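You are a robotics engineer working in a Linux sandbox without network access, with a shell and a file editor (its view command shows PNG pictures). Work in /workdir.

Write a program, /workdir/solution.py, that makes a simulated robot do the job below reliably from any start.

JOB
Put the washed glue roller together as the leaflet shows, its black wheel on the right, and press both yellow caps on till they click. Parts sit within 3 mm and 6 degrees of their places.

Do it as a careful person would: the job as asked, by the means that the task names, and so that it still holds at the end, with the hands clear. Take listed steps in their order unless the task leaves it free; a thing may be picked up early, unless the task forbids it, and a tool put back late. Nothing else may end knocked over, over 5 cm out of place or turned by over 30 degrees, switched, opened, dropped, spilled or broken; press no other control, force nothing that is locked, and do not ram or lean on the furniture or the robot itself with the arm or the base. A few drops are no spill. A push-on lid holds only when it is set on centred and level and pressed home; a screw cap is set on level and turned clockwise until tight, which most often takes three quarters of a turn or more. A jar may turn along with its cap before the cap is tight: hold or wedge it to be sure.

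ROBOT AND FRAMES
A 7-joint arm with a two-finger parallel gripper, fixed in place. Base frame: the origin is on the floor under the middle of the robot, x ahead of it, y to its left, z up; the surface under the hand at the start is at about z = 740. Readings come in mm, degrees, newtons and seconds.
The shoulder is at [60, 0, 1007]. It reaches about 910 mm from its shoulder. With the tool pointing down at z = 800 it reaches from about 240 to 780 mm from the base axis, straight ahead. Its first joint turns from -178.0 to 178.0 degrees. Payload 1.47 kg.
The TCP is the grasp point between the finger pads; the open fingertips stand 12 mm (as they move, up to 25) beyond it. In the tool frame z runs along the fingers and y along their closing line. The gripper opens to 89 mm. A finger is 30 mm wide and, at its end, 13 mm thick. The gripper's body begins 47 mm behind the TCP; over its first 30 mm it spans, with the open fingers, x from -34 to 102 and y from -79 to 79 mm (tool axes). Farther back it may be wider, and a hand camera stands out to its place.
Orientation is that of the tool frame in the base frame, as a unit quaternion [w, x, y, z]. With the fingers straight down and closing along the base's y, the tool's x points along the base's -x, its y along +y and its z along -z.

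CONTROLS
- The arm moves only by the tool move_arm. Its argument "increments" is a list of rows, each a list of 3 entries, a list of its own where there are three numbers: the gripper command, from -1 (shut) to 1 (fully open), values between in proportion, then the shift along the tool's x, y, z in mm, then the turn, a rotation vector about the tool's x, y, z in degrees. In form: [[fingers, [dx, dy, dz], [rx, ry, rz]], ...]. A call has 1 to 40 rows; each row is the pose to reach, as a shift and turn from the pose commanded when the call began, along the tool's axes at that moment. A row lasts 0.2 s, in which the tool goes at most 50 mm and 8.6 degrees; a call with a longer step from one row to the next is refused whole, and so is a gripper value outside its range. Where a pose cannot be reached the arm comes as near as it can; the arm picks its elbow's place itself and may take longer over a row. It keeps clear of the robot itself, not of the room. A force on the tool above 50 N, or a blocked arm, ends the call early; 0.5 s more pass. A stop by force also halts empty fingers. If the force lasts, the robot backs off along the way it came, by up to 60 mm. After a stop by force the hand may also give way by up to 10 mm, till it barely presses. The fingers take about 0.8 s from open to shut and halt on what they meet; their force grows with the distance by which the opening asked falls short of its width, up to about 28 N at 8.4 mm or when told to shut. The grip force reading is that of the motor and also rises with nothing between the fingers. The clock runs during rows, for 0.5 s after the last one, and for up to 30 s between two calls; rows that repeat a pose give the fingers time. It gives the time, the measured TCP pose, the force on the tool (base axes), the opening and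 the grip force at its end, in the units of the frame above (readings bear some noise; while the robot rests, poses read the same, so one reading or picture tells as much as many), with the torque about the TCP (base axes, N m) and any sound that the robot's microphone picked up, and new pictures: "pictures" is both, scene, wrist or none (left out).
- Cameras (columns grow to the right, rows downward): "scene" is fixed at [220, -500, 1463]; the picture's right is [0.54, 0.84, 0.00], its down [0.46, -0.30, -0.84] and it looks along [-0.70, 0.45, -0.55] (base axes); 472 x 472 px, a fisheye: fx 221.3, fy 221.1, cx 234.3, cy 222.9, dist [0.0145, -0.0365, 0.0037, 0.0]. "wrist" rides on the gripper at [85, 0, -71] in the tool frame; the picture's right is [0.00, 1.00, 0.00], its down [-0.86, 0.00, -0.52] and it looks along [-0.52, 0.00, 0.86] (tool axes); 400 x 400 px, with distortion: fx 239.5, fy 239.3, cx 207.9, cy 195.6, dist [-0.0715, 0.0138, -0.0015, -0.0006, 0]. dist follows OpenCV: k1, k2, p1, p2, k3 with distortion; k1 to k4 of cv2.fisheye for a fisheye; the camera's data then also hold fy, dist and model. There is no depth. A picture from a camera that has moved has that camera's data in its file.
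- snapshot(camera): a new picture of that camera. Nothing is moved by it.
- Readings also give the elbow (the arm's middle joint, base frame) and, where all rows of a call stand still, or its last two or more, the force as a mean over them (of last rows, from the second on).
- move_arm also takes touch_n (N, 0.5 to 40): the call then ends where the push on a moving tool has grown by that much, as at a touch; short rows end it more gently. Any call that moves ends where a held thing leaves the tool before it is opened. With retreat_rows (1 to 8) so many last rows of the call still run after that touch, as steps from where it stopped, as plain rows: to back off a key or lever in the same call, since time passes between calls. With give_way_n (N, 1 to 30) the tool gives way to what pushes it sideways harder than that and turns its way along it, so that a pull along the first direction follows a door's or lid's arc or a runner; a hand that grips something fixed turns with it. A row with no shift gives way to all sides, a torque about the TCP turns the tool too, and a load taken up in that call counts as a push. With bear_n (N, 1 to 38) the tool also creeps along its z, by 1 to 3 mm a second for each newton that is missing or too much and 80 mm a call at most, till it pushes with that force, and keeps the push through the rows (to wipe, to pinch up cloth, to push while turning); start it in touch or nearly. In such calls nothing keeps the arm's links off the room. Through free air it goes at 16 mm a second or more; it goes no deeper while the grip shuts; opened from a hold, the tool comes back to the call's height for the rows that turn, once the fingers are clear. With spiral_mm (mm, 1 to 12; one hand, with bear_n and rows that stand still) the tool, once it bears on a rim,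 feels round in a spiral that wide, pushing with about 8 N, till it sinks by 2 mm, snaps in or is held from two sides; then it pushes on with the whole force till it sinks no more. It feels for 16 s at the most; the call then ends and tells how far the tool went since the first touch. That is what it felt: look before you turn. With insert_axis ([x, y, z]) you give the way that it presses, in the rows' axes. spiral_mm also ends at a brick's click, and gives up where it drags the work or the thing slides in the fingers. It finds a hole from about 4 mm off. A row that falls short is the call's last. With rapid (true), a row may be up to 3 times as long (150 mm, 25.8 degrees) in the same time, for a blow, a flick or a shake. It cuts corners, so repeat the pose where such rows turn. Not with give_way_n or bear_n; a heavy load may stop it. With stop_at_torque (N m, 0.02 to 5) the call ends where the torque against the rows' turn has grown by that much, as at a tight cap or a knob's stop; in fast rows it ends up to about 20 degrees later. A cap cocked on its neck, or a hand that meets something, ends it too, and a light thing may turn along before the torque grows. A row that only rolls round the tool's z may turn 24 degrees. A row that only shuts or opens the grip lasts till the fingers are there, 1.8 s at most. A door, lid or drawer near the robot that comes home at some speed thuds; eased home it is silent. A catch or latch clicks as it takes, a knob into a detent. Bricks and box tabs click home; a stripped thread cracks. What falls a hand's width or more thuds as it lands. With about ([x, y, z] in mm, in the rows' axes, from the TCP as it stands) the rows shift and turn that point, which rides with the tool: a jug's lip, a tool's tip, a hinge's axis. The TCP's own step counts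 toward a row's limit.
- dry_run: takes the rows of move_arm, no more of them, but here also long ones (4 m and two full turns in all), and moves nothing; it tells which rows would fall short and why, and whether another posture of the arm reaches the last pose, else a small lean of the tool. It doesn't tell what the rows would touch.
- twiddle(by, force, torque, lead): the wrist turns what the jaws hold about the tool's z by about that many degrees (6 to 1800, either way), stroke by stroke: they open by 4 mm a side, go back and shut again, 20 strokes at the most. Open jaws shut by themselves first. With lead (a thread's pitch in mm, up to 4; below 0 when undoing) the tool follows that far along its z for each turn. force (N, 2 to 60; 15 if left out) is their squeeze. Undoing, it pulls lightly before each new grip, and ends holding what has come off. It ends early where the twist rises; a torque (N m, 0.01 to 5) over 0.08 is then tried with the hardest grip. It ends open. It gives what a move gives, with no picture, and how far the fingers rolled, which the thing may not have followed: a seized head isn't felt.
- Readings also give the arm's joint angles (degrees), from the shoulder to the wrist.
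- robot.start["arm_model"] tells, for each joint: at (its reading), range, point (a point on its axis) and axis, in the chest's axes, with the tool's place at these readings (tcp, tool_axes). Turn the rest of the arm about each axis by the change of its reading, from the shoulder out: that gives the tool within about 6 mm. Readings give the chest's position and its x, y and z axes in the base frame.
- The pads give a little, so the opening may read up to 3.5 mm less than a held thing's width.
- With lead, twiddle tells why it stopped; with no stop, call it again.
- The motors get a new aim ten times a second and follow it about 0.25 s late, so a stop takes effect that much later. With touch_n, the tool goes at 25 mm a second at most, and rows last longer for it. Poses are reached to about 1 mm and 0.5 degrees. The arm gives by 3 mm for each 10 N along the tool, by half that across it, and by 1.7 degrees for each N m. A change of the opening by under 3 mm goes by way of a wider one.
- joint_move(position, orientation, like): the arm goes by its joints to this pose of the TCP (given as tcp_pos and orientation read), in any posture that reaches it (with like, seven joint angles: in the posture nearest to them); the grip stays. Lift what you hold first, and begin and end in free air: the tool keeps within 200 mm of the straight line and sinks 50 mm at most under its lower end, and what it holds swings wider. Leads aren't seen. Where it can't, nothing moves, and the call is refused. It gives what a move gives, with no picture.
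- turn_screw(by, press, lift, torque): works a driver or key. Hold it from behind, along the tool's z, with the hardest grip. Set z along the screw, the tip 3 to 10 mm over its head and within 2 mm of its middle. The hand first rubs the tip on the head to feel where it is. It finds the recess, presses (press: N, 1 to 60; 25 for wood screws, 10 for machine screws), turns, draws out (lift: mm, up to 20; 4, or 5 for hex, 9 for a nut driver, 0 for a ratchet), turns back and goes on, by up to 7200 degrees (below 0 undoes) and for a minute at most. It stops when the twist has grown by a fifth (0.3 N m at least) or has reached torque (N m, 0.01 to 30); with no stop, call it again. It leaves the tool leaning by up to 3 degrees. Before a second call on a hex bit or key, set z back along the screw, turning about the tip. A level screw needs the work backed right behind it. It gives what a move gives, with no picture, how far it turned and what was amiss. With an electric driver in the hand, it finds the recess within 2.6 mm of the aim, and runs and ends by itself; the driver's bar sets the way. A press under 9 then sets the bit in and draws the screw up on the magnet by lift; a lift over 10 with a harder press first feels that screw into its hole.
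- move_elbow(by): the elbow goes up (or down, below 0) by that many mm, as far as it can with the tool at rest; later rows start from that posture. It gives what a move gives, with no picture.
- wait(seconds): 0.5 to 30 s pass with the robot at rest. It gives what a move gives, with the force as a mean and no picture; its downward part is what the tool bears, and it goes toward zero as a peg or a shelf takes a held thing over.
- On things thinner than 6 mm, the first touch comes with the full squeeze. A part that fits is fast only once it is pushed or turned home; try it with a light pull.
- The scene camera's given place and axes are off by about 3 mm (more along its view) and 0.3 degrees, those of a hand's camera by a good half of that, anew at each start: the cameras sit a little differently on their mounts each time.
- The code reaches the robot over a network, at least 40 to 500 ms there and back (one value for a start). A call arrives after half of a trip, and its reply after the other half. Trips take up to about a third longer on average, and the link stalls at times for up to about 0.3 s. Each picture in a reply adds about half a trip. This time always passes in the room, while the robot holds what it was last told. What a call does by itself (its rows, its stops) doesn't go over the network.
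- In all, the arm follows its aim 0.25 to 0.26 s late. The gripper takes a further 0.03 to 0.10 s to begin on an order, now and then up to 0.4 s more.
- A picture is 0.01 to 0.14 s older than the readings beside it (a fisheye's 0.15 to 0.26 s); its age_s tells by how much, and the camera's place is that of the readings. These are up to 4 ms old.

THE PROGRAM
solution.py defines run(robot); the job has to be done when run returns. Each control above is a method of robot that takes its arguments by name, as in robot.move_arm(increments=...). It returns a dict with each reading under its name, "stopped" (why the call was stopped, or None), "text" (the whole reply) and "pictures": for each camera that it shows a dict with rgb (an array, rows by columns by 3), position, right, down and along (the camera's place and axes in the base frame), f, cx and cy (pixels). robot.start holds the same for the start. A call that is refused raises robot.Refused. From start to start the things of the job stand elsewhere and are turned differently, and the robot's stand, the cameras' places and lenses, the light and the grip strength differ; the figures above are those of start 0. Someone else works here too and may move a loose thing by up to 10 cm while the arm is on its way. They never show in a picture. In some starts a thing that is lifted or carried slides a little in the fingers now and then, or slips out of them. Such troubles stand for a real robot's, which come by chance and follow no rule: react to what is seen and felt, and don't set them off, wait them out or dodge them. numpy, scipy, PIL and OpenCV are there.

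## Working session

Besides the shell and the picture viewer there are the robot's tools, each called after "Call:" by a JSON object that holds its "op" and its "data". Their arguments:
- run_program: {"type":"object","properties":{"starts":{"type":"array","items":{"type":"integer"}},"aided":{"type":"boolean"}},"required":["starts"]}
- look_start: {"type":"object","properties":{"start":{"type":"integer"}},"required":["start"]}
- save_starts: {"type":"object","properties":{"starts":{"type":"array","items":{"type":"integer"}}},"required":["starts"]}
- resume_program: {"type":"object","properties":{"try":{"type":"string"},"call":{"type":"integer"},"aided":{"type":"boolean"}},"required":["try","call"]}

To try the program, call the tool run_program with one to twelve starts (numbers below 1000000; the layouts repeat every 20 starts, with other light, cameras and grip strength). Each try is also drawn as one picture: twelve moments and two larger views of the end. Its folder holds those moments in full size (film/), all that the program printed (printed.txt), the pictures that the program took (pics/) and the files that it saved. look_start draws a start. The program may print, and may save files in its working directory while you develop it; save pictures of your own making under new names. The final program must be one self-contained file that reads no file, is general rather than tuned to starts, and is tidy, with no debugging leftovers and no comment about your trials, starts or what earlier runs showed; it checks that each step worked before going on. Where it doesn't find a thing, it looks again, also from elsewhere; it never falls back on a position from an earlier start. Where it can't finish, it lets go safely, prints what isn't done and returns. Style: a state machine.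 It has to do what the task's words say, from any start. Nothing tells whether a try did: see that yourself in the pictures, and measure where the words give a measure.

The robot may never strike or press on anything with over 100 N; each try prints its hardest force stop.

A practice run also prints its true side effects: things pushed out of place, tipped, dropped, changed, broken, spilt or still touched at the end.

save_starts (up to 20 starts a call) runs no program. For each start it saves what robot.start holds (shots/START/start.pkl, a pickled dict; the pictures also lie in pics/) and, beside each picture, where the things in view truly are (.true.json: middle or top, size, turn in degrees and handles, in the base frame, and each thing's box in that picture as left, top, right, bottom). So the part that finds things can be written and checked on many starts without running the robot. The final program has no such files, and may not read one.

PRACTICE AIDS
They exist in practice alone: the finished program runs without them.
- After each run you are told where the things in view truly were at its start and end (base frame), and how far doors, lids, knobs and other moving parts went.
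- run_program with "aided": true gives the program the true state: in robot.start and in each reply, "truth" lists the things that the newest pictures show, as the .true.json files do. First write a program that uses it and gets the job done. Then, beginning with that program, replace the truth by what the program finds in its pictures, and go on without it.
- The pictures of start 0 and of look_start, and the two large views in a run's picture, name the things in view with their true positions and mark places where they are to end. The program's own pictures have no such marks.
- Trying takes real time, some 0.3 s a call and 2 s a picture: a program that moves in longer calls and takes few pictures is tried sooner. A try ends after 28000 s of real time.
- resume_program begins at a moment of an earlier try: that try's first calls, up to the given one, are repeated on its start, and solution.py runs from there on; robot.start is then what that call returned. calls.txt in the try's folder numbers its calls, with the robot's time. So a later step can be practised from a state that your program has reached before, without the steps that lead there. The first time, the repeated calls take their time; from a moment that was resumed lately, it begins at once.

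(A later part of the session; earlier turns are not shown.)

```bash
cd /workdir; cat src/20_shapes.py
```

```text
# ---------------------------------------------------------------- shapes

# A way to grip a shape: the fingers close along one of its axes, on faces that are so wide apart,
# at one of the anchors. Their tips sink below the anchor; the faces rise above it.
Grip = collections.namedtuple("Grip", "axis width anchors sinks rise cost")


class Shape:
    """A solid of boxes and of rods along its axes, with the edges that a camera can see."""

    def __init__(self, colour=None, rests=(), twins=()):
        self.colour = colour
        self.rests = rests                      # how it may lie on a level floor, the usual way first
        self.regrips = (0,) * len(rests)        # how many more grips it takes from each of these
        self.twins = [np.eye(4), *twins]        # turns that leave it looking the same
        self.lookalikes = []                    # turns that leave its outline much the same
        self.grips = []
        self.rolls = False
        self.low, self.high = np.zeros((0, 3)), np.zeros((0, 3))
        self.rods, self.round_sides, self.coloured_rods = [], [], []
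        self.points, self.tangents = np.zeros((0, 3)), np.zeros((0, 3))
        self.patches = np.zeros((0, 3))         # points of its surface that have its colour
        self.black_patches = np.zeros((0, 3))

    def shell(self):
        return self.skin(7.0)

    def bounds(self):
        return self.skin(6.0).min(0), self.skin(6.0).max(0)

    def radius(self):
        return float(norm(self.skin(30.0)).max())

    def box(self, a, b):
        self.low = np.vstack([self.low, np.minimum(a, b)])
        self.high = np.vstack([self.high, np.maximum(a, b)])

    def rod(self, centre, axis, a, b, radius, outlined=True, coloured=False):
        self.rods.append((np.array(centre, float), axis, min(a, b), max(a, b), radius))
        if coloured:
            self.coloured_rods.append(self.rods[-1])
        if outlined:
            self.round_sides.append(self.rods[-1])

    def edge(self, a, b, spacing=3.0, trim=1.2):
        a, b = np.array(a, float), np.array(b, float)
        length = norm(b - a)
        trim = min(trim, 0.4 * length)
        count = max(1, round((length - 2 * trim) / spacing))
        steps = trim + (length - 2 * trim) * (np.arange(count) + 0.5) / count
        self.points = np.vstack([self.points, a + steps[:, None] * unit(b - a)])
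        self.tangents = np.vstack([self.tangents, np.tile(unit(b - a), (count, 1))])

    def loop(self, corners, z, **style):
        for a, b in zip(corners, corners[1:] + corners[:1]):
            self.edge((*a, z), (*b, z), **style)

    def rectangle(self, a, b, z, **style):
        self.loop([(-a, -b), (a, -b), (a, b), (-a, b)], z, **style)

    def ring(self, centre, axis, radius, count, arc=(0, 360)):
        angles = np.radians(np.linspace(*arc, count, endpoint=False))[:, None]
        u, v = np.eye(3)[(axis + 1) % 3], np.eye(3)[(axis + 2) % 3]
        self.points = np.vstack([self.points, centre + radius * (np.cos(angles) * u + np.sin(angles) * v)])
        self.tangents = np.vstack([self.tangents, np.cos(angles) * v - np.sin(angles) * u])

    def paint(self, xs, ys, zs):
        self.patches = np.vstack([self.patches, list(itertools.product(xs, ys, zs))])

    def outline(self, eye):
        """Points and tangents of all edges, with the rods' sides as seen from the eye."""
        points, tangents = [self.points], [self.tangents]
        for centre, axis, a, b, radius in self.round_sides:
            along = np.eye(3)[axis]
            toward = (eye - centre) * (1 - along)
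            share = min(radius / norm(toward), 0.99)
            steps = np.arange(a + 1, b - 0.7, min(3.0, (b - a) / 8))[:, None] * along
            for side in (1, -1):
                out = share * unit(toward) + side * np.sqrt(1 - share ** 2) * np.cross(along, unit(toward))
                points.append(centre + radius * out + steps)
                tangents.append(np.tile(along, (len(steps), 1)))
        return np.vstack(points), np.vstack(tangents)

    def hides(self, eye, points, grow=-0.3, coloured=False):
        """Which points lie behind the solid (or its coloured part), grown by so much, as seen from the eye."""
        rays = points - eye
        rays = np.where(np.abs(rays) < 1e-9, 1e-9, rays)
        a = (self.low - grow - eye)[:, None] / rays
        b = (self.high + grow - eye)[:, None] / rays
        enter, leave = np.minimum(a, b).max(2), np.maximum(a, b).min(2)
        hidden = ((enter < leave) & (enter < 1) & (leave > 0)).any(0)
        for centre, axis, low, high, radius in self.coloured_rods if coloured else self.rods:
            across = [i for i in range(3) if i != axis]
            start, flat = (eye - centre)[across], rays[:, across]
            square, half = (flat ** 2).sum(1), flat @ start
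            reach = half ** 2 - square * (start @ start - (radius + grow) ** 2)
            root = np.sqrt(np.maximum(reach, 0))
            a, b = (low - grow - eye[axis]) / rays[:, axis], (high + grow - eye[axis]) / rays[:, axis]
            enter = np.maximum((-half - root) / square, np.minimum(a, b))
            leave = np.minimum((-half + root) / square, np.maximum(a, b))
            hidden |= (reach > 0) & (enter < leave) & (enter < 1) & (leave > 0)
        return hidden

    def clearance(self, points, limit):
        """How near the nearest of the points comes to the solid (below 0 inside), up to a limit."""
        def outside(excess):
            return (norm(np.maximum(excess, 0)) + np.minimum(excess.max(-1), 0)).min()

        points = points[((points > self.bounds[0] - limit) & (points < self.bounds[1] + limit)).all(1)]
        if not len(points):
            return limit
        near = ((points.max(0) > self.low - limit) & (points.min(0) < self.high + limit)).all(1)
        gaps = [outside(np.maximum(low - points, points - high)) for low, high in zip(self.low[near], self.high[near])]
        for centre, axis, low, high, radius in self.rods:
            radial = norm((points - centre) * (1 - np.eye(3)[axis])) - radius
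            gaps.append(outside(np.c_[radial, np.maximum(low - points[:, axis], points[:, axis] - high)]))
        return min(gaps + [limit])

    def skin(self, spacing):
        """Points all over the surface."""
        def steps(a, b):
            return np.linspace(a, b, int(np.ceil((b - a) / spacing)) + 1)

        points = []
        for low, high in zip(self.low, self.high):
            grid = np.stack(np.meshgrid(*map(steps, low, high)), -1).reshape(-1, 3)
            points.append(grid[((grid == low) | (grid == high)).any(1)])
        for centre, axis, low, high, radius in self.rods:
            angles = steps(0, 2 * np.pi * radius)[1:, None] / radius
            e = np.roll(np.eye(3), -axis, axis=0)
            circle = centre + radius * (np.cos(angles) * e[1] + np.sin(angles) * e[2])
            points += [circle + h * e[0] for h in steps(low, high)]
        return np.vstack(points)


def frame_shape():
    """Origin on the table between the axle slots; x to the right, the posts toward -y."""
    s = Shape("red", [shift()])
    s.box((-89.7, -81.8, 0), (89.7, 54.4, 10.3))
    s.box((-86, -78, 0), (86, 50.5, 12))
    for z in (10.3, 4.0):
        s.loop([(-89.7, -81.8), (89.7, -81.8), (89.7, 54.4), (-89.7, 54.4)], z, trim=4, spacing=4)
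    s.paint((-84, -55, -20, 20, 55, 84), (-75, -42, -15, 15, 46), (12,))
    for side in (1, -1):
        inner, middle, outer = 66.1 * side, 72.0 * side, 78.0 * side
        s.box((inner, -23.9, 0), (outer, -4.6, 105.9))
        s.box((inner, -23.9, 0), (outer, 22.6, 52))
        s.box((inner, -23.9, 0), (outer, 37.9, 48))
        s.box((inner, 4.6, 0), (outer, 22.6, 105.9))
        s.box((inner, 26.4, 0), (outer, 37.9, 105.9))
        s.box((middle, 4.6, 0), (outer, 37.9, 105.9))
        s.box((-50, 29.3 * side, 0), (50, 32.7 * side, 18))
        s.loop([(inner, -23.9), (outer, -23.9), (outer, -4.6), (inner, -4.6)], 105.9, spacing=2)
        s.loop([(inner, 4.6), (outer, 4.6), (outer, 37.9), (inner, 37.9), (inner, 26.4),
                (middle, 26.4), (middle, 22.6), (inner, 22.6)], 105.9, spacing=2)
        for x in (inner, outer):
            for y, z in ((-23.9, 12), (37.9, 12), (-4.6, 52), (4.6, 52)):
                s.edge((x, y, z), (x, y, 105.9), spacing=4)
        for y in (22.6, 26.4):
            s.edge((inner, y, 48), (inner, y, 105.9), spacing=4)
        s.edge((inner, -23.9, 12), (inner, 37.9, 12), spacing=4)
        s.paint((inner, outer), (-14, 13, 32), (40, 70, 98))
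        s.rod((40 * side, -56, 0), 2, 12, 65.6, 6.8, coloured=True)
        s.rod((40 * side, -56, 0), 2, 65.6, 75.0, 3.5, outlined=False)
        s.ring((40 * side, -56, 65.6), 2, 6.8, 16)
    return s


def trough_shape():
    s = Shape("grey", [shift(z=14), shift(z=13.5) @ turn(x=180), shift(z=27.7) @ turn(x=90),
                       shift(z=63.6) @ turn(y=90)], [turn(z=180)])
    s.regrips, s.lookalikes = (0, 2, 2, 1), [turn(x=180)]
    s.box((-63.6, -27.7, -14), (63.6, 27.7, -11))
    for side in (1, -1):
        s.box((-63.6, 25.3 * side, -14), (63.6, 27.7 * side, 13.5))
        s.box((61.2 * side, -27.7, -14), (63.6 * side, 27.7, 13.5))
    s.grips = [Grip(1, 56, [(x, 0, 0) for x in (0, -18, 18, -46, 46)], (4, 0), 13, 0),
               Grip(2, 28, [(x, y, 0) for x in (0, -46, 46) for y in (14, -14)], (4,), 13, 2)]
    for x, y, radius in ((63.6, 27.7, 6.9), (61.2, 25.3, 4.5)):
        for side in (1, -1):
            s.edge((-56.7, y * side, 13.5), (56.7, y * side, 13.5), spacing=4)
            s.edge((x * side, -20.8, 13.5), (x * side, 20.8, 13.5), spacing=2)
        for angle, corner in zip(range(0, 360, 90), ((1, 1), (-1, 1), (-1, -1), (1, -1))):
            s.ring((56.7 * corner[0], 20.8 * corner[1], 13.5), 2, radius, 5, (angle + 9, angle + 99))
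    s.rectangle(63.6, 27.7, -12, trim=7, spacing=4)
    s.paint((-50, -25, 0, 25, 50), (-26.5, 26.5), (13.5,))
    s.paint((-50, -25, 0, 25, 50), (-14, 0, 14), (-14, -11))
    s.paint((-50, -25, 0, 25, 50), (-27.7, 27.7), (0,))
    return s


def wiper_shape():
    s = Shape("blue", [shift(z=1.5) @ turn(x=angle) @ shift(z=25) for angle in (90, 0, 25, 48, 68)], [turn(z=180)])
    s.regrips = (0,) + (np.inf,) * 4
    s.box((-71.2, -1.5, -26), (71.2, 1.5, -3.6))
    s.box((-15.9, -1.5, -26), (15.9, 1.5, 26))
    s.grips = [Grip(0, 32, [(0, 0, 10)], (10, 7, 4), 13, 0), Grip(1, 3, [(0, 0, 13)], (10, 13, 6), 13, 5),
               Grip(0, 32, [(0, 0, 8)], (1.2,), 1.5, 6), Grip(2, 52, [(0, 0, 0)], (1.2,), 1.5, 7),
               Grip(2, 22.4, [(x, 0, -14.8) for x in (36, -36, 55, -55, 65, -65)], (1.2,), 1.5, 8)]
    for y in (1.5, -1.5):
        s.edge((-71.2, y, -26), (71.2, y, -26))
        s.edge((-13, y, 26), (13, y, 26), spacing=2)
        for side in (1, -1):
            s.edge((71.2 * side, y, -26), (71.2 * side, y, -3.6), spacing=1.5)
            s.edge((71.2 * side, y, -3.6), (15.9 * side, y, -3.6))
            s.edge((15.9 * side, y, -3.6), (15.9 * side, y, 23), spacing=2)
    for side, z in itertools.product((1, -1), (-26, -3.6)):
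        s.edge((71.2 * side, -1.5, z), (71.2 * side, 1.5, z), spacing=0.4, trim=0.9)
    s.paint((-64, -54, -30, -20, -8, 8, 20, 30, 54, 64), (-1.5, 1.5), (-18, -10))
    s.paint((-9, 0, 9), (-1.5, 1.5), (2, 11, 19))
    return s


def roller_shape(colour, radius, in_forks, wheel):
    """Origin in the middle of the barrel, x along the axle toward the wheel, if it has one."""
    s = Shape(colour, [shift(z=radius + 0.3), shift(z=in_forks)], [] if wheel else [turn(z=180)])
    s.rolls, s.regrips = True, (0, np.inf)
    s.grips = [Grip(1, 2 * radius, [(x, 0, 0) for x in xs], (8, 6, 4), 1, cost)
               for xs, cost in (((10 * wheel, 24, -20), 0), ((36, -35), 1 + 4 * wheel))]
    centre = (0, 0, 0)
    s.rod(centre, 0, -53.2, 53.2, radius, coloured=True)
    s.rod(centre, 0, -81.6, 86 if wheel else 81.6, 3.95, outlined=False)
    for side in (1, -1):
        s.rod(centre, 0, 53.2 * side, 60 * side, 3.95)
        s.rod(centre, 0, 64.5 * side, 81.6 * side, 3.95)
        s.rod(centre, 0, 60 * side, 63.8 * side, 6.2, outlined=False)
        s.ring((53.1 * side, 0, 0), 0, radius - 0.25, 40)
        s.ring((53.3 * side, 0, 0), 0, 4.0, 12)
        s.ring((60 * side, 0, 0), 0, 6.0, 12)
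        if side < 0 or not wheel:
            s.ring((81.5 * side, 0, 0), 0, 3.8, 10)
    if wheel:
        s.rod(centre, 0, 86.1, 99.6, 20.7)
        s.ring((86.1, 0, 0), 0, 20.5, 32)
        s.ring((99.6, 0, 0), 0, 20.5, 32)
        s.black_patches = np.array([(93, *20.7 * direction(angle)[:2]) for angle in range(0, 360, 15)])
    for angle in range(0, 360, 30):
        y, z, _ = radius * direction(angle)
        s.paint((-45, -27, -9, 9, 27, 45), (y,), (z,))
    return s


def cap_shape():
    """The channel runs along y and opens toward -z."""
    s = Shape("yellow", [shift(z=9.8), shift(z=9.4) @ turn(x=180), shift(z=9.6) @ turn(y=90),
                         shift(z=13.7) @ turn(x=90)], [turn(z=180)])
    s.regrips, s.lookalikes = (0, 2, 1, 1), [turn(y=angle) for angle in (90, 180, 270)]
    s.box((-9.6, -13.7, -2), (9.6, 13.7, 9.4))
    s.grips = [Grip(0, 20, [(0, 0, 0)], (4, 7, 1), 10, 0), Grip(1, 28, [(0, 0, 0), (0, 0, 5)], (4, 7, 1), 10, 3),
               Grip(2, 20, [(0, 0, 0)], (4, 7, 1), 10, 5)]
    s.rectangle(9.6, 13.7, 9.4, spacing=1.5, trim=2)
    for side in (1, -1):
        s.box((6.5 * side, -13.7, -9.8), (9.6 * side, 13.7, 0))
        for x in (6.5, 9.6):
            s.edge((x * side, -13.7, -9.8), (x * side, 13.7, -9.8), spacing=1.5)
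        s.edge((-6.5, 13.7 * side, -2), (6.5, 13.7 * side, -2), spacing=1.5)
        for y in (13.7, -13.7):
            s.edge((9.6 * side, y, -9.8), (9.6 * side, y, 9.4), spacing=1.5)
            s.edge((6.5 * side, y, -9.8), (6.5 * side, y, -2), spacing=1.5)
            s.edge((6.5 * side, y, -9.8), (9.6 * side, y, -9.8), spacing=1.5)
    s.paint((-6, 0, 6), (-10, 0, 10), (9.4,))
    s.paint((-4, 4), (-10, 0, 10), (-2,))
    s.paint((-9.6, 9.6), (-10, 0, 10), (-6, 0, 6))
    s.paint((-6, 0, 6), (-13.7, 13.7), (1, 6))
    return s


def shelf_shape():
    s = Shape("beech", [shift(z=4.8), shift(z=23.9) @ turn(x=90)], [turn(z=180), turn(x=180), turn(y=180)])
    s.regrips = (0, np.inf)
    s.box((-56, -23.9, -4.7), (56, 23.9, 4.7))
    s.grips = [Grip(1, 48, [(0, 0, 0), (-12, 0, 0), (12, 0, 0)], (2.8,), 4.7, 0),
               Grip(2, 10, [(0, 10, 0), (0, -10, 0)], (4,), 13, 2)]
    for z in (4.7, -4.7):
        s.rectangle(56, 23.9, z, spacing=2.5, trim=2)
        for x in (40, -40):
            s.ring((x, 0, z), 2, 4.1, 16)
    s.paint((-51, -28, -10, 10, 28, 51), (-18, 0, 18), (-4.7, 4.7))
    return s


def rack_shape():
    """Origin on the table under the rubber roller's forks; the wiper's pegs lie toward +y."""
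    s = Shape("oak", [shift()])
    s.box((-74, -120, 0), (74, 108, 8))
    for z in (8, 1):
        s.loop([(-74, -120), (74, -120), (74, 108), (-74, 108)], z, spacing=5, trim=3)
    s.paint((-60, -20, 20, 60), (-112, -45, -28, 28, 50, 98), (8,))
    for side, flank in itertools.product((1, -1), (1, -1)):
        for y, axle in ((0, 34), (-80, 38)):
            s.box((65 * side, y, 0), (70.5 * side, y + 12.2 * flank, axle - 4))
            s.box((65 * side, y + 5 * flank, 0), (70.5 * side, y + 12.2 * flank, axle + 7))
            s.loop([(65 * side, y + 5 * flank), (70.5 * side, y + 5 * flank),
                    (70.5 * side, y + 12.2 * flank), (65 * side, y + 12.2 * flank)], axle + 7)
        s.box((42.5 * side, 74 + 2.3 * flank, 0), (47.5 * side, 74 + 10 * flank, 22))
        s.loop([(42.5 * side, 74 + 2.3 * flank), (47.5 * side, 74 + 2.3 * flank),
                (47.5 * side, 74 + 10 * flank), (42.5 * side, 74 + 10 * flank)], 22)
    return s


def leaflet_shape():
    """A tent of card. Origin at the foot of the printed face, z up that face, y into the tent."""
    s = Shape("white", [turn(x=-30)])
    for depth, height in ((3, 299), (40, 295), (80, 252), (120, 204), (168, 155)):
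        s.box((-210, 0, 0.5 * (depth - 40) * (depth > 40)), (210, depth, height))
    corners = [(-210, 0, 1), (210, 0, 1), (210, 0, 298), (-210, 0, 298)]
    for a, b in zip(corners, corners[1:] + corners[:1]):
        s.edge(a, b, spacing=10)
    s.paint((-190, -85, -55, 55, 85, 190), (0,), (25, 70, 110, 170, 220, 285))
    return s


def reach_of_tips(opening):
    """How far the fingertips stand beyond the TCP."""
    return float(np.interp(opening, (0, 25, 44, 58, 71, 89), (25, 25, 23.7, 21, 17.8, 12.2)))


@functools.cache
def gripper_shape(opening, as_seen=False):
    """The hand in the tool frame: all that may collide, or only what hides things from its camera."""
    s = Shape()
    gap, tip = opening / 2, reach_of_tips(opening)
    for side in (1, -1):
        s.box((-15, gap * side, tip - 45), (15, (gap + (9 if as_seen else 13)) * side, tip))
        s.box((-15, gap * side, tip - 45), (15, (gap + 13) * side, tip - 16))
        s.box((-18, gap * side, tip - 54), (18, (gap + 23) * side, tip - 39))
        s.box((-18, gap * side, -77), (18, max(gap + 35, 50) * side, tip - 52))
    if not as_seen:
        s.box((-22, -52, -130), (22, 52, -44))
        s.box((-35, -40, -130), (33, 40, -44))
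        s.box((33, -21, -130), (106, 21, -48))
        s.box((-67, -22, -126), (-35, 22, -75))
        s.box((-50, -50, -300), (50, 50, -130))
    return s


FRAME, RACK, LEAFLET = frame_shape(), rack_shape(), leaflet_shape()
TROUGH, WIPER, CAP, SHELF = trough_shape(), wiper_shape(), cap_shape(), shelf_shape()
BRASS, RUBBER = roller_shape("brass", 19.9, 30, wheel=True), roller_shape("black", 11.9, 26, wheel=False)


class Thing:
    """A shape at a pose. Its slack tells how far a fit may shift and turn it, along its slack axes."""
    ON_TABLE = (30, 30, 0.3, 0.08, 0.08, 20)
    FREE = (30, 30, 30, 20, 20, 20)

    def __init__(self, shape, at, slack=ON_TABLE, slack_axes=np.eye(3)):
        self.shape, self.pose = shape, at
        self.slack, self.slack_axes = slack, slack_axes
        self.support = 0.0      # share of its visible edges that the last fit found
        self.clarity = 0.0      # the same, faint edges counting for less
        self.crosswise = 0.0    # the same for those that run across the rest; a mere line in the room has none
        self.seen = 0           # how many edge points were in view
        self.credit = 0.0       # how sure it is to be there

    @property
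    def position(self):
        return self.pose[:3, 3]

    @property
    def evidence(self):
        """How much more of its edges the pictures show than they would by chance."""
        return self.seen * (self.clarity - 0.2)

    @property
    def sure(self):
        return self.support > (0.6 if self.shape.rolls else 0.68) and self.crosswise > 0.5 and self.credit > 0.3

    def move(self, six):
        """Shift it and turn it about its origin, in the base frame's axes."""
        self.pose = pose(self.position + six[:3], (turn(*six[3:]) @ self.pose)[:3, :3])

    def hides(self, eye, points, grow):
        rays = unit(points - eye)
        near = norm(np.cross(self.position - eye, rays)) < self.shape.radius + 2
        hidden = np.zeros(len(points), bool)
        if near.any():
            back = inverse(self.pose)
            hidden[near] = self.shape.hides(apply(back, eye), apply(back, points[near]), grow)
        return hidden
```

```bash
cd /workdir; cat src/45_plan.py src/50_arm.py; ls tools; cat tools/off.py; cat tools/final.sh; cat tools/mk.sh
```

```text
# ---------------------------------------------------------------- planning

UPPER_ARM, FOREARM, FOREARM_DROOP, WRIST_OFFSET, HAND_LENGTH = 297.7, 351.2, 12.75, 76.0, 247.0
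LET_GO = 5.0        # how much wider than a part the fingers open to leave it
TILTS = (0, 6, -6, 12, -12, 18, -18, 24, -24, 30, -30, 37, -37, 45, -45, 53, -53, 60, -60)

# A grasp as planned: the tool's pose, the part's pose in the hand, where it is to go, how far above
# that it is let go, how wide its faces are apart, and how much wider the fingers open on the way in.
Plan = collections.namedtuple("Plan", "tool hold goal drop width spare cost")
NO_PLAN = Plan(None, None, None, 0, 0, 0, np.inf)


def lean_of(tool):
    return float(np.degrees(np.arccos(np.clip(-tool[2, 2], -1, 1))))


def wrist_of(tool):
    """The wrist's place from the shoulder with the elbow up, and how far the hand is bent down there."""
    along = tool[:3, 2]
    flange = tool[:3, 3] - HAND_LENGTH * along - SHOULDER
    outward = unit(flange * (1, 1, 0))
    forearm, bend = outward, 90.0
    for _ in range(3):
        wrist = flange - np.sign(bend) * WRIST_OFFSET * unit(forearm - (forearm @ along) * along)
        span = norm(wrist)
        inner = np.arccos(np.clip((FOREARM ** 2 + span ** 2 - UPPER_ARM ** 2) / (2 * FOREARM * span), -1, 1))
        pitch = np.arcsin(wrist[2] / span) - inner - np.radians(FOREARM_DROOP)
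        forearm = np.cos(pitch) * outward + np.sin(pitch) * Z
        bend = np.degrees(pitch - np.arctan2(along[2], along @ outward))
    return wrist, bend


def strain(tool):
    """How awkward a pose is for the arm; infinite where it is out of reach."""
    wrist, bend = wrist_of(tool)
    roll = abs(wrap(yaw_and_lean(tool)[0] - azimuth(tool[:3, 3])))
    if norm(wrist[:2]) < 130 or not 225 < norm(wrist) < 640 or roll > 160:
        return np.inf
    return max(0, (roll - 100) / 40) ** 2 + max(0, (norm(wrist) - 605) / 25) ** 2 + min(max(0, (15 - bend) / 10), 4)


@functools.cache
def hand_points(opening):
    """Points on the fingers, on the front of the hand and on the rest of it."""
    shape = gripper_shape(opening)
    fine, medium, coarse = shape.skin(3.0), shape.skin(6.0), shape.skin(12.0)
    return fine[fine[:, 2] > -17], medium[(medium[:, 2] <= -17) & (medium[:, 2] > -78)], coarse[coarse[:, 2] <= -78]


def room_for(tools, opening, things, limit=5.0, load=None):
    """The least clearance, up to a limit, of the hand and its load at these poses; below 0 also in the table."""
    least = limit
    clouds = [(points, points.mean(0), norm(points - points.mean(0)).max())
              for points in (*hand_points(round(opening)), load) if points is not None]
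    for tool, (points, middle, radius) in itertools.product(tools, clouds):
        least = min(least, 20 * ((points @ tool[2, :3]).min() + tool[2, 3] - TABLE))
        for thing in things:
            relative = inverse(thing.pose) @ tool
            low, high = thing.shape.bounds
            centre = apply(relative, middle)
            if least > 0 and norm(centre - np.clip(centre, low, high)) < radius + limit:
                least = min(least, thing.shape.clearance(apply(relative, points), limit))
        if least <= 0:
            break
    return least


def closings(part, rough):
    """The lines along which the fingers may close on a part, each with its grip and the hand's tilts about it.

    A rough grip takes a cap aslant, which serves only to move it.
    """
    for grip in part.shape.grips:
        closing = part.pose[:3, grip.axis]
        yield closing, grip, TILTS
        for roll in (12, -12, 22, -22) if part.shape.rolls else ():
            yield (part.pose @ turn(x=roll))[:3, grip.axis], grip._replace(cost=grip.cost + 2), TILTS[:5]
        for swivel in (9, -9, 18, -18, 35, -35) if rough and part.shape is CAP else ():
            aslant = apply(turn(z=swivel), closing)
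            width = np.ptp(apply(part.pose, part.shape.shell) @ aslant)
            yield aslant, grip._replace(width=width, sinks=(4, 7), cost=8 - grip.cost + abs(swivel) / 4), TILTS


def grasps(part, rough):
    """All ways to set the fingers on a part as it lies: the tool's pose, the width and a cost."""
    across, back = np.meshgrid(np.linspace(-15, 15, 31), np.linspace(-30, 0, 31))
    for closing, grip, tilts in closings(part, rough):
        if abs(closing[2]) > 0.65:
            continue
        down = unit(closing[2] * closing - Z)
        for tilt, (j, sink) in itertools.product(tilts, enumerate(grip.sinks)):
            cosine, sine, _ = direction(tilt)
            depth = back * cosine - across * sine
            touching = depth > depth.max() - sink - grip.rise
            offset = (-(across * cosine + back * sine)[touching].mean(), 0, sink - depth.max())
            for sign, (i, anchor) in itertools.product((1, -1), enumerate(grip.anchors)):
                upright = pose(apply(part.pose, anchor), np.c_[sign * np.cross(closing, down), sign * closing, down])
                tool = upright @ shift(*offset) @ turn(y=tilt) @ shift(z=-reach_of_tips(grip.width))
                yield tool, grip.width, grip.cost + 0.3 * i + 0.5 * j + 2 * (part.shape.rolls and sink < 5)


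def way_in(tool, width, part, things):
    """What it costs the hand to get to a grasp and lift off, the spare opening that it takes, and how far
    it keeps to one side, for the closing fingers to push the part over."""
    best = (np.inf, 0, 0)
    if room_for([tool], width, things) < -2.5 or room_for([tool], width + 6, [part]) <= 1:
        return best
    for aside, spares in ((0, (20, 14, 9)), (3.5, (9,)), (-3.5, (9,))):
        at = tool @ shift(y=aside)
        least = room_for([shift(z=up) @ at for up in (0, 15, 40)], width, things) if best[0] > 2 else 0
        for spare in spares if least > 1 else ():
            approach = [at @ shift(z=-back) for back in (0, 8, 20, 45)]
            room = min(least, room_for(approach, min(width + spare, 89), things))
            if room > 1:
                best = min(best, (0.08 * (20 - spare) + 0.5 * max(0, 4 - room) + 0.3 * abs(aside), spare, aside))
            if room >= min(least, 4):
                break
    return best


def way_out(tool, width, things, drops):
    """What it costs the hand to let go at that pose and leave, and the drop that it takes."""
    best = (np.inf, 0)
    for drop in sorted(drops, reverse=True):
        at = shift(z=drop) @ tool
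        room = room_for([at @ shift(z=-back) for back in (0, 15)], width + LET_GO, things, 3.0)
        if room < 0.3:
            break
        best = min(best, (0.12 * drop + 0.4 * (3 - room), drop))
    retreat = [shift(z=best[1] + up) @ tool for up in (10, 25, 50)]
    if best[0] < np.inf and room_for(retreat, width + LET_GO, things) < 0.3:
        return np.inf, 0
    return best


def plan_move(part, goals, things, drops, shunned, rough=False):
    """The best grasp that takes a part to one of the goals, each a pose with a cost.

    Where there is none, the plan's cost is infinite.
    """
    options = []
    for tool, width, cost in grasps(part, rough):
        cost += (lean_of(tool) / 25) ** 2 + strain(tool) + strain(tool @ shift(z=-70))
        cost += sum(4 for other in shunned if norm(untwist(inverse(other) @ tool)) < 20)
        hold = inverse(part.pose) @ tool
        for goal, extra in goals if cost < np.inf else ():
            lean = lean_of(goal @ hold)
            if lean < 62:
                options.append((cost + extra + (lean / 16) ** 2, tool, width, goal, goal @ hold))
    best, entries, patience = NO_PLAN, {}, 150
    for cost, tool, width, goal, end in sorted(options, key=lambda option: option[0]):
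        patience -= best is not NO_PLAN
        if cost > best.cost or not patience:
            break
        if id(tool) not in entries:
            entries[id(tool)] = way_in(tool, width, part, things)
        entry, spare, aside = entries[id(tool)]
        if cost + entry < best.cost:
            cost += strain(end) + strain(shift(z=100) @ end) / 2
        if cost + entry < best.cost:
            leaving, drop = way_out(end, width, things, drops)
            cost += entry + leaving
            if cost < best.cost:
                best = Plan(tool @ shift(y=aside), inverse(tool) @ part.pose, goal, drop, width, spare, cost)
    return best


def bottom_of(shape, at):
    return apply(at, shape.shell)[:, 2].min()


def likenesses(shape, at):
    """The poses in which a shape looks the same as at that one."""
    rolls = range(-40, 41, 10) if shape.rolls else (0,)
    return [at @ twin @ turn(x=roll) for twin in shape.twins for roll in rolls]


def levelled(shape, at):
    """The same pose, a roller being rolled so that its y lies level."""
    if not shape.rolls or abs(at[2, 0]) > 0.95:
        return at
    y = unit(np.cross(Z, at[:3, 0]))
    return pose(at[:3, 3], np.c_[at[:3, 0], y, np.cross(at[:3, 0], y)])


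def viewpoint(target, yaw, distance, slant):
    """The tool pose whose camera looks at the target, so far off the vertical, from the heading yaw."""
    tool = hand((0, 0, 0), yaw) @ turn(y=31.2 - slant)
    camera = tool @ CAMERA_IN_TOOL
    return shift(*(target - distance * camera[:3, 2] - camera[:3, 3])) @ tool


def viewpoints(target, distance, count, things, blinds, taken=()):
    """Clear tool poses that show the target past the blinds from different sides."""
    ring = target + np.array([15 * direction(angle) + 8 * Z for angle in range(0, 360, 60)])
    options = []
    for roll, slant, farther in itertools.product(range(-135, 136, 30), (31, 16, 0, -15), (0, 50, 110)):
        tool = viewpoint(target, azimuth(target) + roll, distance + farther, slant)
        cost = strain(tool) + (31 - slant) / 30 + farther / 50 + abs(roll) / 200
        if cost < np.inf:
            eye = (tool @ CAMERA_IN_TOOL)[:3, 3]
            hidden = np.any([np.zeros(len(ring))] + [blind.hides(eye, ring, 1.0) for blind in blinds], 0)
            options.append((cost + 6 * hidden.mean(), unit(target - eye), tool))
    chosen, sights = [], [unit(target - view.camera[:3, 3]) for view in taken]
    while options and len(chosen) < count:
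        options.sort(key=lambda o: o[0] + 6 * sum(max(0, 0.75 - norm(o[1] - sight)) for sight in sights))
        _, sight, tool = options.pop(0)
        if room_for([tool], 89, things, 20.0) > 15:
            chosen.append(tool)
            sights.append(sight)
    return sorted(chosen, key=lambda tool: wrap(yaw_and_lean(tool)[0] - azimuth(target)))


# ---------------------------------------------------------------- moving

HEADROOM = 135.0        # over the table, for whatever the arm swings across it


def polar(tool):
    """Azimuth, radius, height, roll and lean of the tool, as seen from the shoulder."""
    angle = azimuth(tool[:3, 3])
    roll, lean = yaw_and_lean(turn(z=-angle) @ tool)
    return np.r_[angle, norm((tool[:3, 3] - SHOULDER)[:2]), tool[2, 3], roll, lean[:2]]


def from_polar(p):
    return shift(*SHOULDER[:2]) @ turn(z=p[0]) @ hand((p[1], 0, p[2]), p[3], (*p[4:], 0))


def way(start, goal, step=40.0, last_joint=0.0):
    """Poses a row apart that swing round the shoulder, the wrist rolling the way it has room for."""
    a, b = polar(start), polar(goal)
    roll = wrap(b[3] - a[3])
    a[3] = b[3] - roll if abs(roll) < 20 else wrap(a[3] + last_joint) - last_joint
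    rough = [from_polar(p) for p in np.linspace(a, b, 7)]
    moves = np.array([untwist(inverse(p) @ q) for p, q in zip(rough, rough[1:])])
    count = 1 + int(6 * max(norm(moves[:, :3]).max() / step, norm(moves[:, 3:]).max() / 7.5))
    return [from_polar(p) for p in np.linspace(a, b, count + 1)[1:]]


def raised(tool, height, pull=0.0):
    """The tool at that height or more, pulled toward the shoulder and kept within easy reach."""
    p = polar(tool)
    p[1:3] = max(p[1] - pull, min(p[1], 330)), max(p[2], height)
    for _ in range(30):
        span = norm(wrist_of(from_polar(p))[0])
        p[1] += 8 * (int(span < 235) - int(span > 630))
    return from_polar(p)


def route(start, goal, opening, things, load=None):
    """The stops of the lowest way up, across and down that has room; None if there is none."""
    points = np.vstack([hand_points(round(opening))[0]] + ([] if load is None else [load]))
    floor = TABLE + HEADROOM - min((points @ tool[2, :3]).min() for tool in (start, goal))
    best = (0.0, None)
    for higher, pull in sorted(itertools.product((0, 60, 130, 190), (0, 50, 120)), key=sum):
        up, over = (raised(tool, floor + higher, pull) for tool in (start, goal))
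        room = room_for(way(up, over, 25.0), opening, things, 20.0, load)
        if room > best[0]:
            legs = way(start, up, 20.0)[1:] + way(over, goal, 20.0)[:-1]
            room = min(room, max(1, 5 * room_for(legs, opening, things, 4.0, load)))
        if room > best[0]:
            best = (room, [up, over, goal])
        if room >= 20:
            break
    return best[1]


class Arm:
    """The robot. Each move is worked out from the measured pose, so errors do not add up."""

    def __init__(self, robot):
        self.robot, self.reading = robot, robot.start
        self.grip = 1.0
        self.mount = np.zeros(6)
        self.latched = False    # whether the last that was heard of a catch was its taking

    @property
    def tool(self):
        w, x, y, z = self.reading["orientation"]
        return pose(self.reading["tcp_pos"], Rotation.from_quat([x, y, z, w]).as_matrix())

    @property
    def opening(self):
        return self.reading["gripper_width"]

    def follow(self, start, poses, **options):
        """Go through the poses, one to a row. Returns why the arm stopped early, or None."""
        while poses:
            batch, poses = poses[:20], poses[20:]
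            steps = [untwist(inverse(start) @ p) for p in batch]
            rows = [[self.grip, step[:3].tolist(), step[3:].tolist()] for step in steps]
            self.reading = self.robot.move_arm(increments=rows, **options)
            for sound in re.findall("snap|click|pop", str(self.reading.get("heard"))):
                self.latched = sound != "pop"
            if self.reading["stopped"] or "out of reach" in self.reading["text"]:
                return self.reading["stopped"] or "out of reach"
            start = batch[-1]
        return None

    def go(self, goal, step=40.0, start=None, **options):
        start = self.tool if start is None else start
        return self.follow(start, way(start, goal, step, self.reading["joint angles"][6]) + [goal], **options)

    def stay(self, rows, **options):
        return self.follow(self.tool, [self.tool] * rows, **options)

    def open_to(self, opening):
        self.grip = float(np.clip(opening / 44.5 - 1, -1, 1))
        self.stay(3)

    def look(self, load=None):
        picture = self.robot.snapshot(camera="wrist")["pictures"]["wrist"]
        return View(picture, self.tool[:3, 3], self.opening, self.mount, load)
base.py
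col0.py
dev.py
drop.py
dropskip.py
ed.py
edge0.py
ev.sh
ex1.py
ex10.py
ex2.py
ex3.py
ex4.py
ex5.py
ex6.py
ex7.py
ex8.py
ex9.py
exlib.py
final.sh
fitframe.py
fitframe2.py
fitparts.py
lg.sh
micro.py
mk.sh
mont.py
none.py
off.py
ok.py
ortho0.py
pv.py
show.py
skip.py
stale.py
stats.py
sv.py
t1.py
t10.py
t11.py
t12.py
t13.py
t14.py
t15.py
t16.py
t17.py
t18.py
t19.py
t2.py
t20.py
t21.py
t22.py
t23.py
t24.py
t25.py
t26.py
t27.py
t28.py
t29.py
t3.py
t30.py
t31.py
t32.py
t33.py
t4.py
t40.py
t41.py
t42.py
t43.py
t44.py
t45.py
t46.py
t47.py
t48.py
t49.py
t5.py
t50.py
t51.py
t52.py
t6.py
t60.py
t61.py
t62.py
t63.py
t64.py
t7.py
t8.py
t9.py
tab.py
vis0.py
# offline loader: exec src + dev
import glob,sys,pickle,time
sys.path.insert(0,'/workdir/tools')
for f in sorted(glob.glob('/workdir/src/[1-8]*.py')): exec(compile(open(f).read(),f,'exec'))
np.set_printoptions(precision=2,suppress=True,linewidth=170)
from mont import mont
SHAPES={'roller frame':(FRAME,shift(0,14,-53)),'glue trough':(TROUGH,shift()),'glue wiper':(WIPER,shift()),'brass roller':(BRASS,shift(x=-9)),'rubber roller':(RUBBER,shift()),'feed shelf':(SHELF,shift()),'bearing cap':(CAP,shift())}
def load(tag):
    L=pickle.load(open(glob.glob(f'/workdir/runs/*{tag}/log.pkl')[-1],'rb')); m=np.zeros(6)
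    return [View(l['pic'],l['tcp'],l['opening'],m) for l in L],L
def alltruth(L):
    out={}
    for l in L:
        for t in l.get('truth') or []:
            k=[k for k in out if k[0]==t['name'] and norm(np.array(k[1])-t['centre'])<5]
            if not k: out[(t['name'],tuple(t['centre']))]=t
    return list(out.values())
def truths(tr,name):
    return [Thing(SHAPES[name][0],shift(*t['centre'])@turn(z=t['yaw'])@SHAPES[name][1]) for t in tr if t['name']==name]
def draw(v,things,sc=2,others=(),col=(0,255,0)):
    im=cv2.resize(v.data['rgb'],None,fx=sc,fy=sc,interpolation=cv2.INTER_CUBIC)
    for t in things:
        _,px,_,_=v.edges_of(t,[o for o in (*things,*others) if o is not t])
        for p in np.round((px+.5)*sc-.5).astype(int): im[p[1],p[0]]=col
    return im[:int(355*sc)]
BY={s.colour:s for s in (FRAME,RACK,LEAFLET,TROUGH,WIPER,CAP,SHELF,BRASS,RUBBER)}
def loadrun(tag): return pickle.load(open(sorted(glob.glob(f'/workdir/runs/*{tag}*/log.pkl'))[-1],'rb'))
def mkview(l): return View(l['pic'],l['tcp'],l['opening'],l['mount'].copy())
def known(l): return [Thing(BY[c],p) for c,p in l['things']]
def bigdraw(v,things,sc,others=(),col=(255,0,0)):
    im=cv2.resize(v.data['rgb'],None,fx=sc,fy=sc,interpolation=cv2.INTER_CUBIC)
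    for t in things:
        _,px,_,_=v.edges_of(t,[o for o in (*things,*others) if o is not t])
        for p in np.round((px+.5)*sc-.5).astype(int): cv2.circle(im,(int(p[0]),int(p[1])),int(sc>=3),col,-1)
    return im[:int(355*sc)]
#!/bin/bash
cd /workdir; cat src/[1-8]*.py > solution.py; python3 -c "import solution"; md5sum solution.py
#!/bin/bash
# mk.sh none | mk.sh drop "(0,1,2)" share
cd /workdir; (cat src/[1-8]*.py tools/dev.py; echo "DROP_STEPS=${2:-()}; DROP_SHARE=${3:-1}"; cat tools/$1.py) > solution.py; python3 -c "import solution"
```

```bash
cd /workdir; cat tools/t62.py; echo ------; cat tools/t64.py; echo -----; cat tools/dev.py; ls runs | tail -15; cat tools/ev.sh
```

```text
exec(open('/workdir/tools/off.py').read())
import re
def setup(d):
    L=pickle.load(open(d+'/log.pkl','rb')); txt=open(d+'/log.txt').read()
    n=len(re.findall('look #',txt.split('== calibrate')[0])); m=len(re.findall('look #',txt.split('== take_stock')[0]))
    th=known(L[n]); tr=truths([t for l in L[:m] for t in l['truth']],'roller frame')[0]
    return L,n,m,th,tr
if __name__=='__main__':
  for d in sorted(glob.glob(f'/workdir/runs/{sys.argv[1]}')):
    if not glob.glob(d+'/log.pkl'): continue
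    L,n,m,th,tr=setup(d); out=[]
    for z0 in (0,3,-3):
        mount=np.zeros(6); mount[2]=z0; vs=[View(l['pic'],l['tcp'],l['opening'],mount) for l in L[n:m]]
        fr=[t for t in th if t.shape is FRAME][0]; oth=[t for t in th if t is not fr]
        fr=refit(fr,vs,oth); s0=fr.support
        for rep in range(3):
            fit([fr],vs,oth,calibrate=True) if rep else fit([fr],vs,oth,(5,4,3,2,1.5,1.5),calibrate=True)
            if rep in (0,2): print(d[-3:],z0,rep,f's0={s0:.2f} sup={fr.support:.2f} cl={fr.clarity:.3f}',mount.round(1),(fr.position-tr.position).round(1), np.array([v.jitter for v in vs]).std(0).round(2))
------
exec(open('/workdir/tools/t62.py').read().split("if __name__")[0])
import tracemalloc,resource
L,n,m,th,tr=setup('/workdir/runs/036_start160'); L=L[:m+2]
print('rss',resource.getrusage(0).ru_maxrss//1024)
tracemalloc.start()
def T(name,f):
    tracemalloc.reset_peak(); r=f(); c,p=tracemalloc.get_traced_memory(); print(name,'now',c>>20,'peak',p>>20); return r
mount=L[m]['mount']; vs=[View(l['pic'],l['tcp'],l['opening'],mount) for l in L[:n]]; cs=[View(l['pic'],l['tcp'],l['opening'],mount) for l in L[n:m]]
table=T('table',lambda:table_top(vs))
le=T('leaflet',lambda:search(LEAFLET,vs,[],table))
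fr=T('frame',lambda:search(FRAME,vs,[le],table))
fr=T('refit4',lambda:refit(fr,cs,[le]))
T('fit',lambda:fit([fr],cs,[le],calibrate=True))
ra=T('rack',lambda:search(RACK,vs,[le,fr],table))
for s in (CAP,SHELF,TROUGH): p=T(s.colour,lambda:search(s,vs,[le,fr,ra],table))
T('askew',lambda:search_askew(CAP,vs,[le,fr,ra],table))
T('plan',lambda:plan_move(p,[(fr.pose@shift(z=26),0)],[le,fr,ra],(0,),[]))
print('rss',resource.getrusage(0).ru_maxrss//1024)
-----


# ---- development helpers
import pickle,time,sys,resource
np.set_printoptions(precision=2,suppress=True,linewidth=170)
LOG=[]; INSEARCH=False; OUT=None; JOB=None
def say(*a):
    global OUT
    OUT=OUT or open('log.txt','w'); print(*a,file=OUT,flush=True)
SHAPES={'roller frame':(FRAME,shift(0,14,-53)),'glue trough':(TROUGH,shift()),'glue wiper':(WIPER,shift()),'brass roller':(BRASS,shift(x=-9)),'rubber roller':(RUBBER,shift()),'feed shelf':(SHELF,shift()),'bearing cap':(CAP,shift())}
def truths(tr,name):
    return [Thing(SHAPES[name][0],shift(*t['centre'])@turn(z=t['yaw'])@SHAPES[name][1]) for t in tr if t['name']==name]
def _look(self,load=None):
    r=self.robot.snapshot(camera='wrist'); v=View(r['pictures']['wrist'],self.tool[:3,3],self.opening,self.mount,load); v.id=len(LOG)
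    LOG.append(dict(pic=v.data,tcp=self.tool[:3,3].copy(),opening=self.opening,mount=self.mount.copy(),t=self.reading['t'],truth=r.get('truth'),fits=[],hold=JOB and JOB.hold,
        things=[(t.shape.colour,t.pose) for t in JOB.things()] if JOB and JOB.frame else []))
    say(f'  look #{v.id}'); return v
Arm.look=_look
_follow=Arm.follow
def _f(self,start,poses,**o):
    t0=self.tool; s=_follow(self,start,poses,**o); r=self.reading
    if o or s or len(poses)==3 and np.allclose(start,poses[-1]) or 'heard' in r:
        say(f"   mv t={r['t']} {({k:v for k,v in o.items() if k!='insert_axis'})} asked={(poses[-1]-start)[:3,3].round(1)} went={(self.tool-t0)[:3,3].round(1)} F={r['wrist_force']} w={r['gripper_width']}"+(f" lift={JOB.lift():.1f}" if JOB and JOB.hold is not None else ''),r.get('heard',''),(s or '')[:90].replace('the force on the tool changed by as much as was asked','TOUCH'))
    return s
Arm.follow=_f
_refit=refit
def refit(thing,views,others,slack=None,quiet=False,**k):
    c=_refit(thing,views,others,slack,**k)
    if not quiet and not INSEARCH:
        say(f"    fit {c.shape.colour} {[v.id for v in views]} moved={np.r_[c.position-thing.position,untwist(inverse(thing.pose)@c.pose)[3:]].round(1)} sup={c.support:.2f}/{c.seen} cr={c.credit:.2f} cl={c.clarity:.2f} x={c.crosswise:.2f}")
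        for v in views: LOG[v.id]['fits'].append((c.shape.colour,c.pose,v.jitter.copy()))
    return c
def desc(c): return f"{c.position.round(1)} up={c.pose[2,:3].round(2)} sup={c.support:.2f} cr={c.credit:.2f} cl={c.clarity:.2f} x={c.crosswise:.2f}" if c else 'None'
def _ws(f):
    def g(shape,views,*a,**k):
        global INSEARCH
        t0=time.process_time(); INSEARCH=True; c=f(shape,views,*a,**k); INSEARCH=False
        say(f"    {f.__name__} {shape.colour} -> "+desc(c),f'{time.process_time()-t0:.0f}s')
        if c:
            for v in views: LOG[v.id]['fits'].append((c.shape.colour,c.pose,v.jitter.copy()))
        return c
    return g
search=_ws(search); search_askew=_ws(search_askew)
NAME={'grey':'glue trough','blue':'glue wiper','brass':'brass roller','black':'rubber roller','yellow':'bearing cap','beech':'feed shelf'}
_insp=Assembly.inspect
def _i(self,guess,others):
    global INSEARCH
    INSEARCH=True; c=_insp(self,guess,others); INSEARCH=False
    for l in LOG[-2:]: l['fits'].append((c.shape.colour,c.pose,np.zeros(6)))
    tr=[t for l in LOG[-2:] for t in l['truth'] or [] if t['name']==NAME[c.shape.colour]]
    t=min(tr,key=lambda t:norm(c.position-t['centre']),default=None)
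    say(f"    inspect #{len(LOG)-1} {desc(c)} TRUE",t and (t['centre'],t['tilt'])); return c
Assembly.inspect=_i
_misfit=misfit
def misfit(shape,at,goal):
    m=_misfit(shape,at,goal); say(f'    misfit {m[0]:.1f} mm {m[1]:.1f} deg',(at-goal)[:3,3].round(1)); return m
_in_hand=Assembly.in_hand
def _ih(self,view,others):
    global INSEARCH
    h=self.plan.hold; INSEARCH=True
    try: r=_in_hand(self,view,others)
    except Trouble: say(f'    hand #{view.id} SWUNG',untwist(self.hold@inverse(h)).round(1)); raise
    finally: INSEARCH=False
    say(f'    hand #{view.id}','SLID'*(h is not self.plan.hold),untwist(inverse(h)@self.hold).round(1),f'sup={r.support:.2f} cl={r.clarity:.2f}'); LOG[view.id]['fits'].append((r.shape.colour,r.pose,view.jitter.copy()))
    return r
Assembly.in_hand=_ih
def _wrap(name):
    f=getattr(Assembly,name)
    def g(self):
        say(f"== {name} [{self.step.name}] t={self.arm.reading['t']} cpu={time.process_time():.0f} mem={resource.getrusage(0).ru_maxrss//1024}")
        try: r=f(self)
        except Exception as e: say('!! ',repr(e)); raise
        if name=='choose_grasp' and self.step in self.loose:
            p=self.plan; say(f"    plan w={p.width}+{p.spare} lean={lean_of(p.tool):.0f}/{lean_of(p.goal@inverse(p.hold)):.0f} drop={p.drop} cost={p.cost:.1f} staging={self.staging} at={p.tool[:3,3].round()} goalup={p.goal[2,:3].round(1)}")
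        if name=='calibrate': say('    mount',self.arm.mount,untwist(self.frame.pose),self.frame.support)
        return r
    setattr(Assembly,name,g)
for _n in 'survey calibrate take_stock locate choose_grasp pick set_down carry insert press check recover give_up withdraw put_aside find_frame hunt review'.split():
    if hasattr(Assembly,_n): _wrap(_n)
def save(): pickle.dump(LOG,open('log.pkl','wb'))
def run(robot):
    global JOB
    JOB=Assembly(robot)
    try: JOB.run()
    finally: save()
036_start162
036_start163
036_start164
037_start152
037_start158
037_start165
037_start166
037_start167
037_start168
037_start169
037_start170
037_start171
037_start172
037_start173
037_start174
#!/bin/bash
# ev.sh RUNTAG : events only
for d in /workdir/runs/*$1; do echo "# $(basename $d) $(grep '^== ' $d/log.txt | tail -1 | cut -d']' -f2)"; awk '/^== /{st=$0; sub(/ t=.*/,"",st); sub(/== /,"",st)} /^!!/{print " !! " st ": " substr($0,5); on=1} /^== hunt/{on=1} /^== check/{on=0} /DROP/{print} on&&/inspect|search|plan w/{print}' $d/log.txt | sed -e 's/  */ /g' -e 's/\[ /[/g' -e 's/ \]/]/g' -e 's/Trouble//' -e 's/\.0\([],]\)/\1/g' | cut -c1-150; done
```

```bash
cd /workdir; head -c 5000 runs/037_start171/printed.txt
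```

```text
brass roller: it did not go in
right cap: the hand has no room to grip it
right cap: the fingers did not close on it
right cap: the hand has no room to grip it
right cap: the hand has no room to grip it
right cap: it is not where it was
The glue roller is put together.
```

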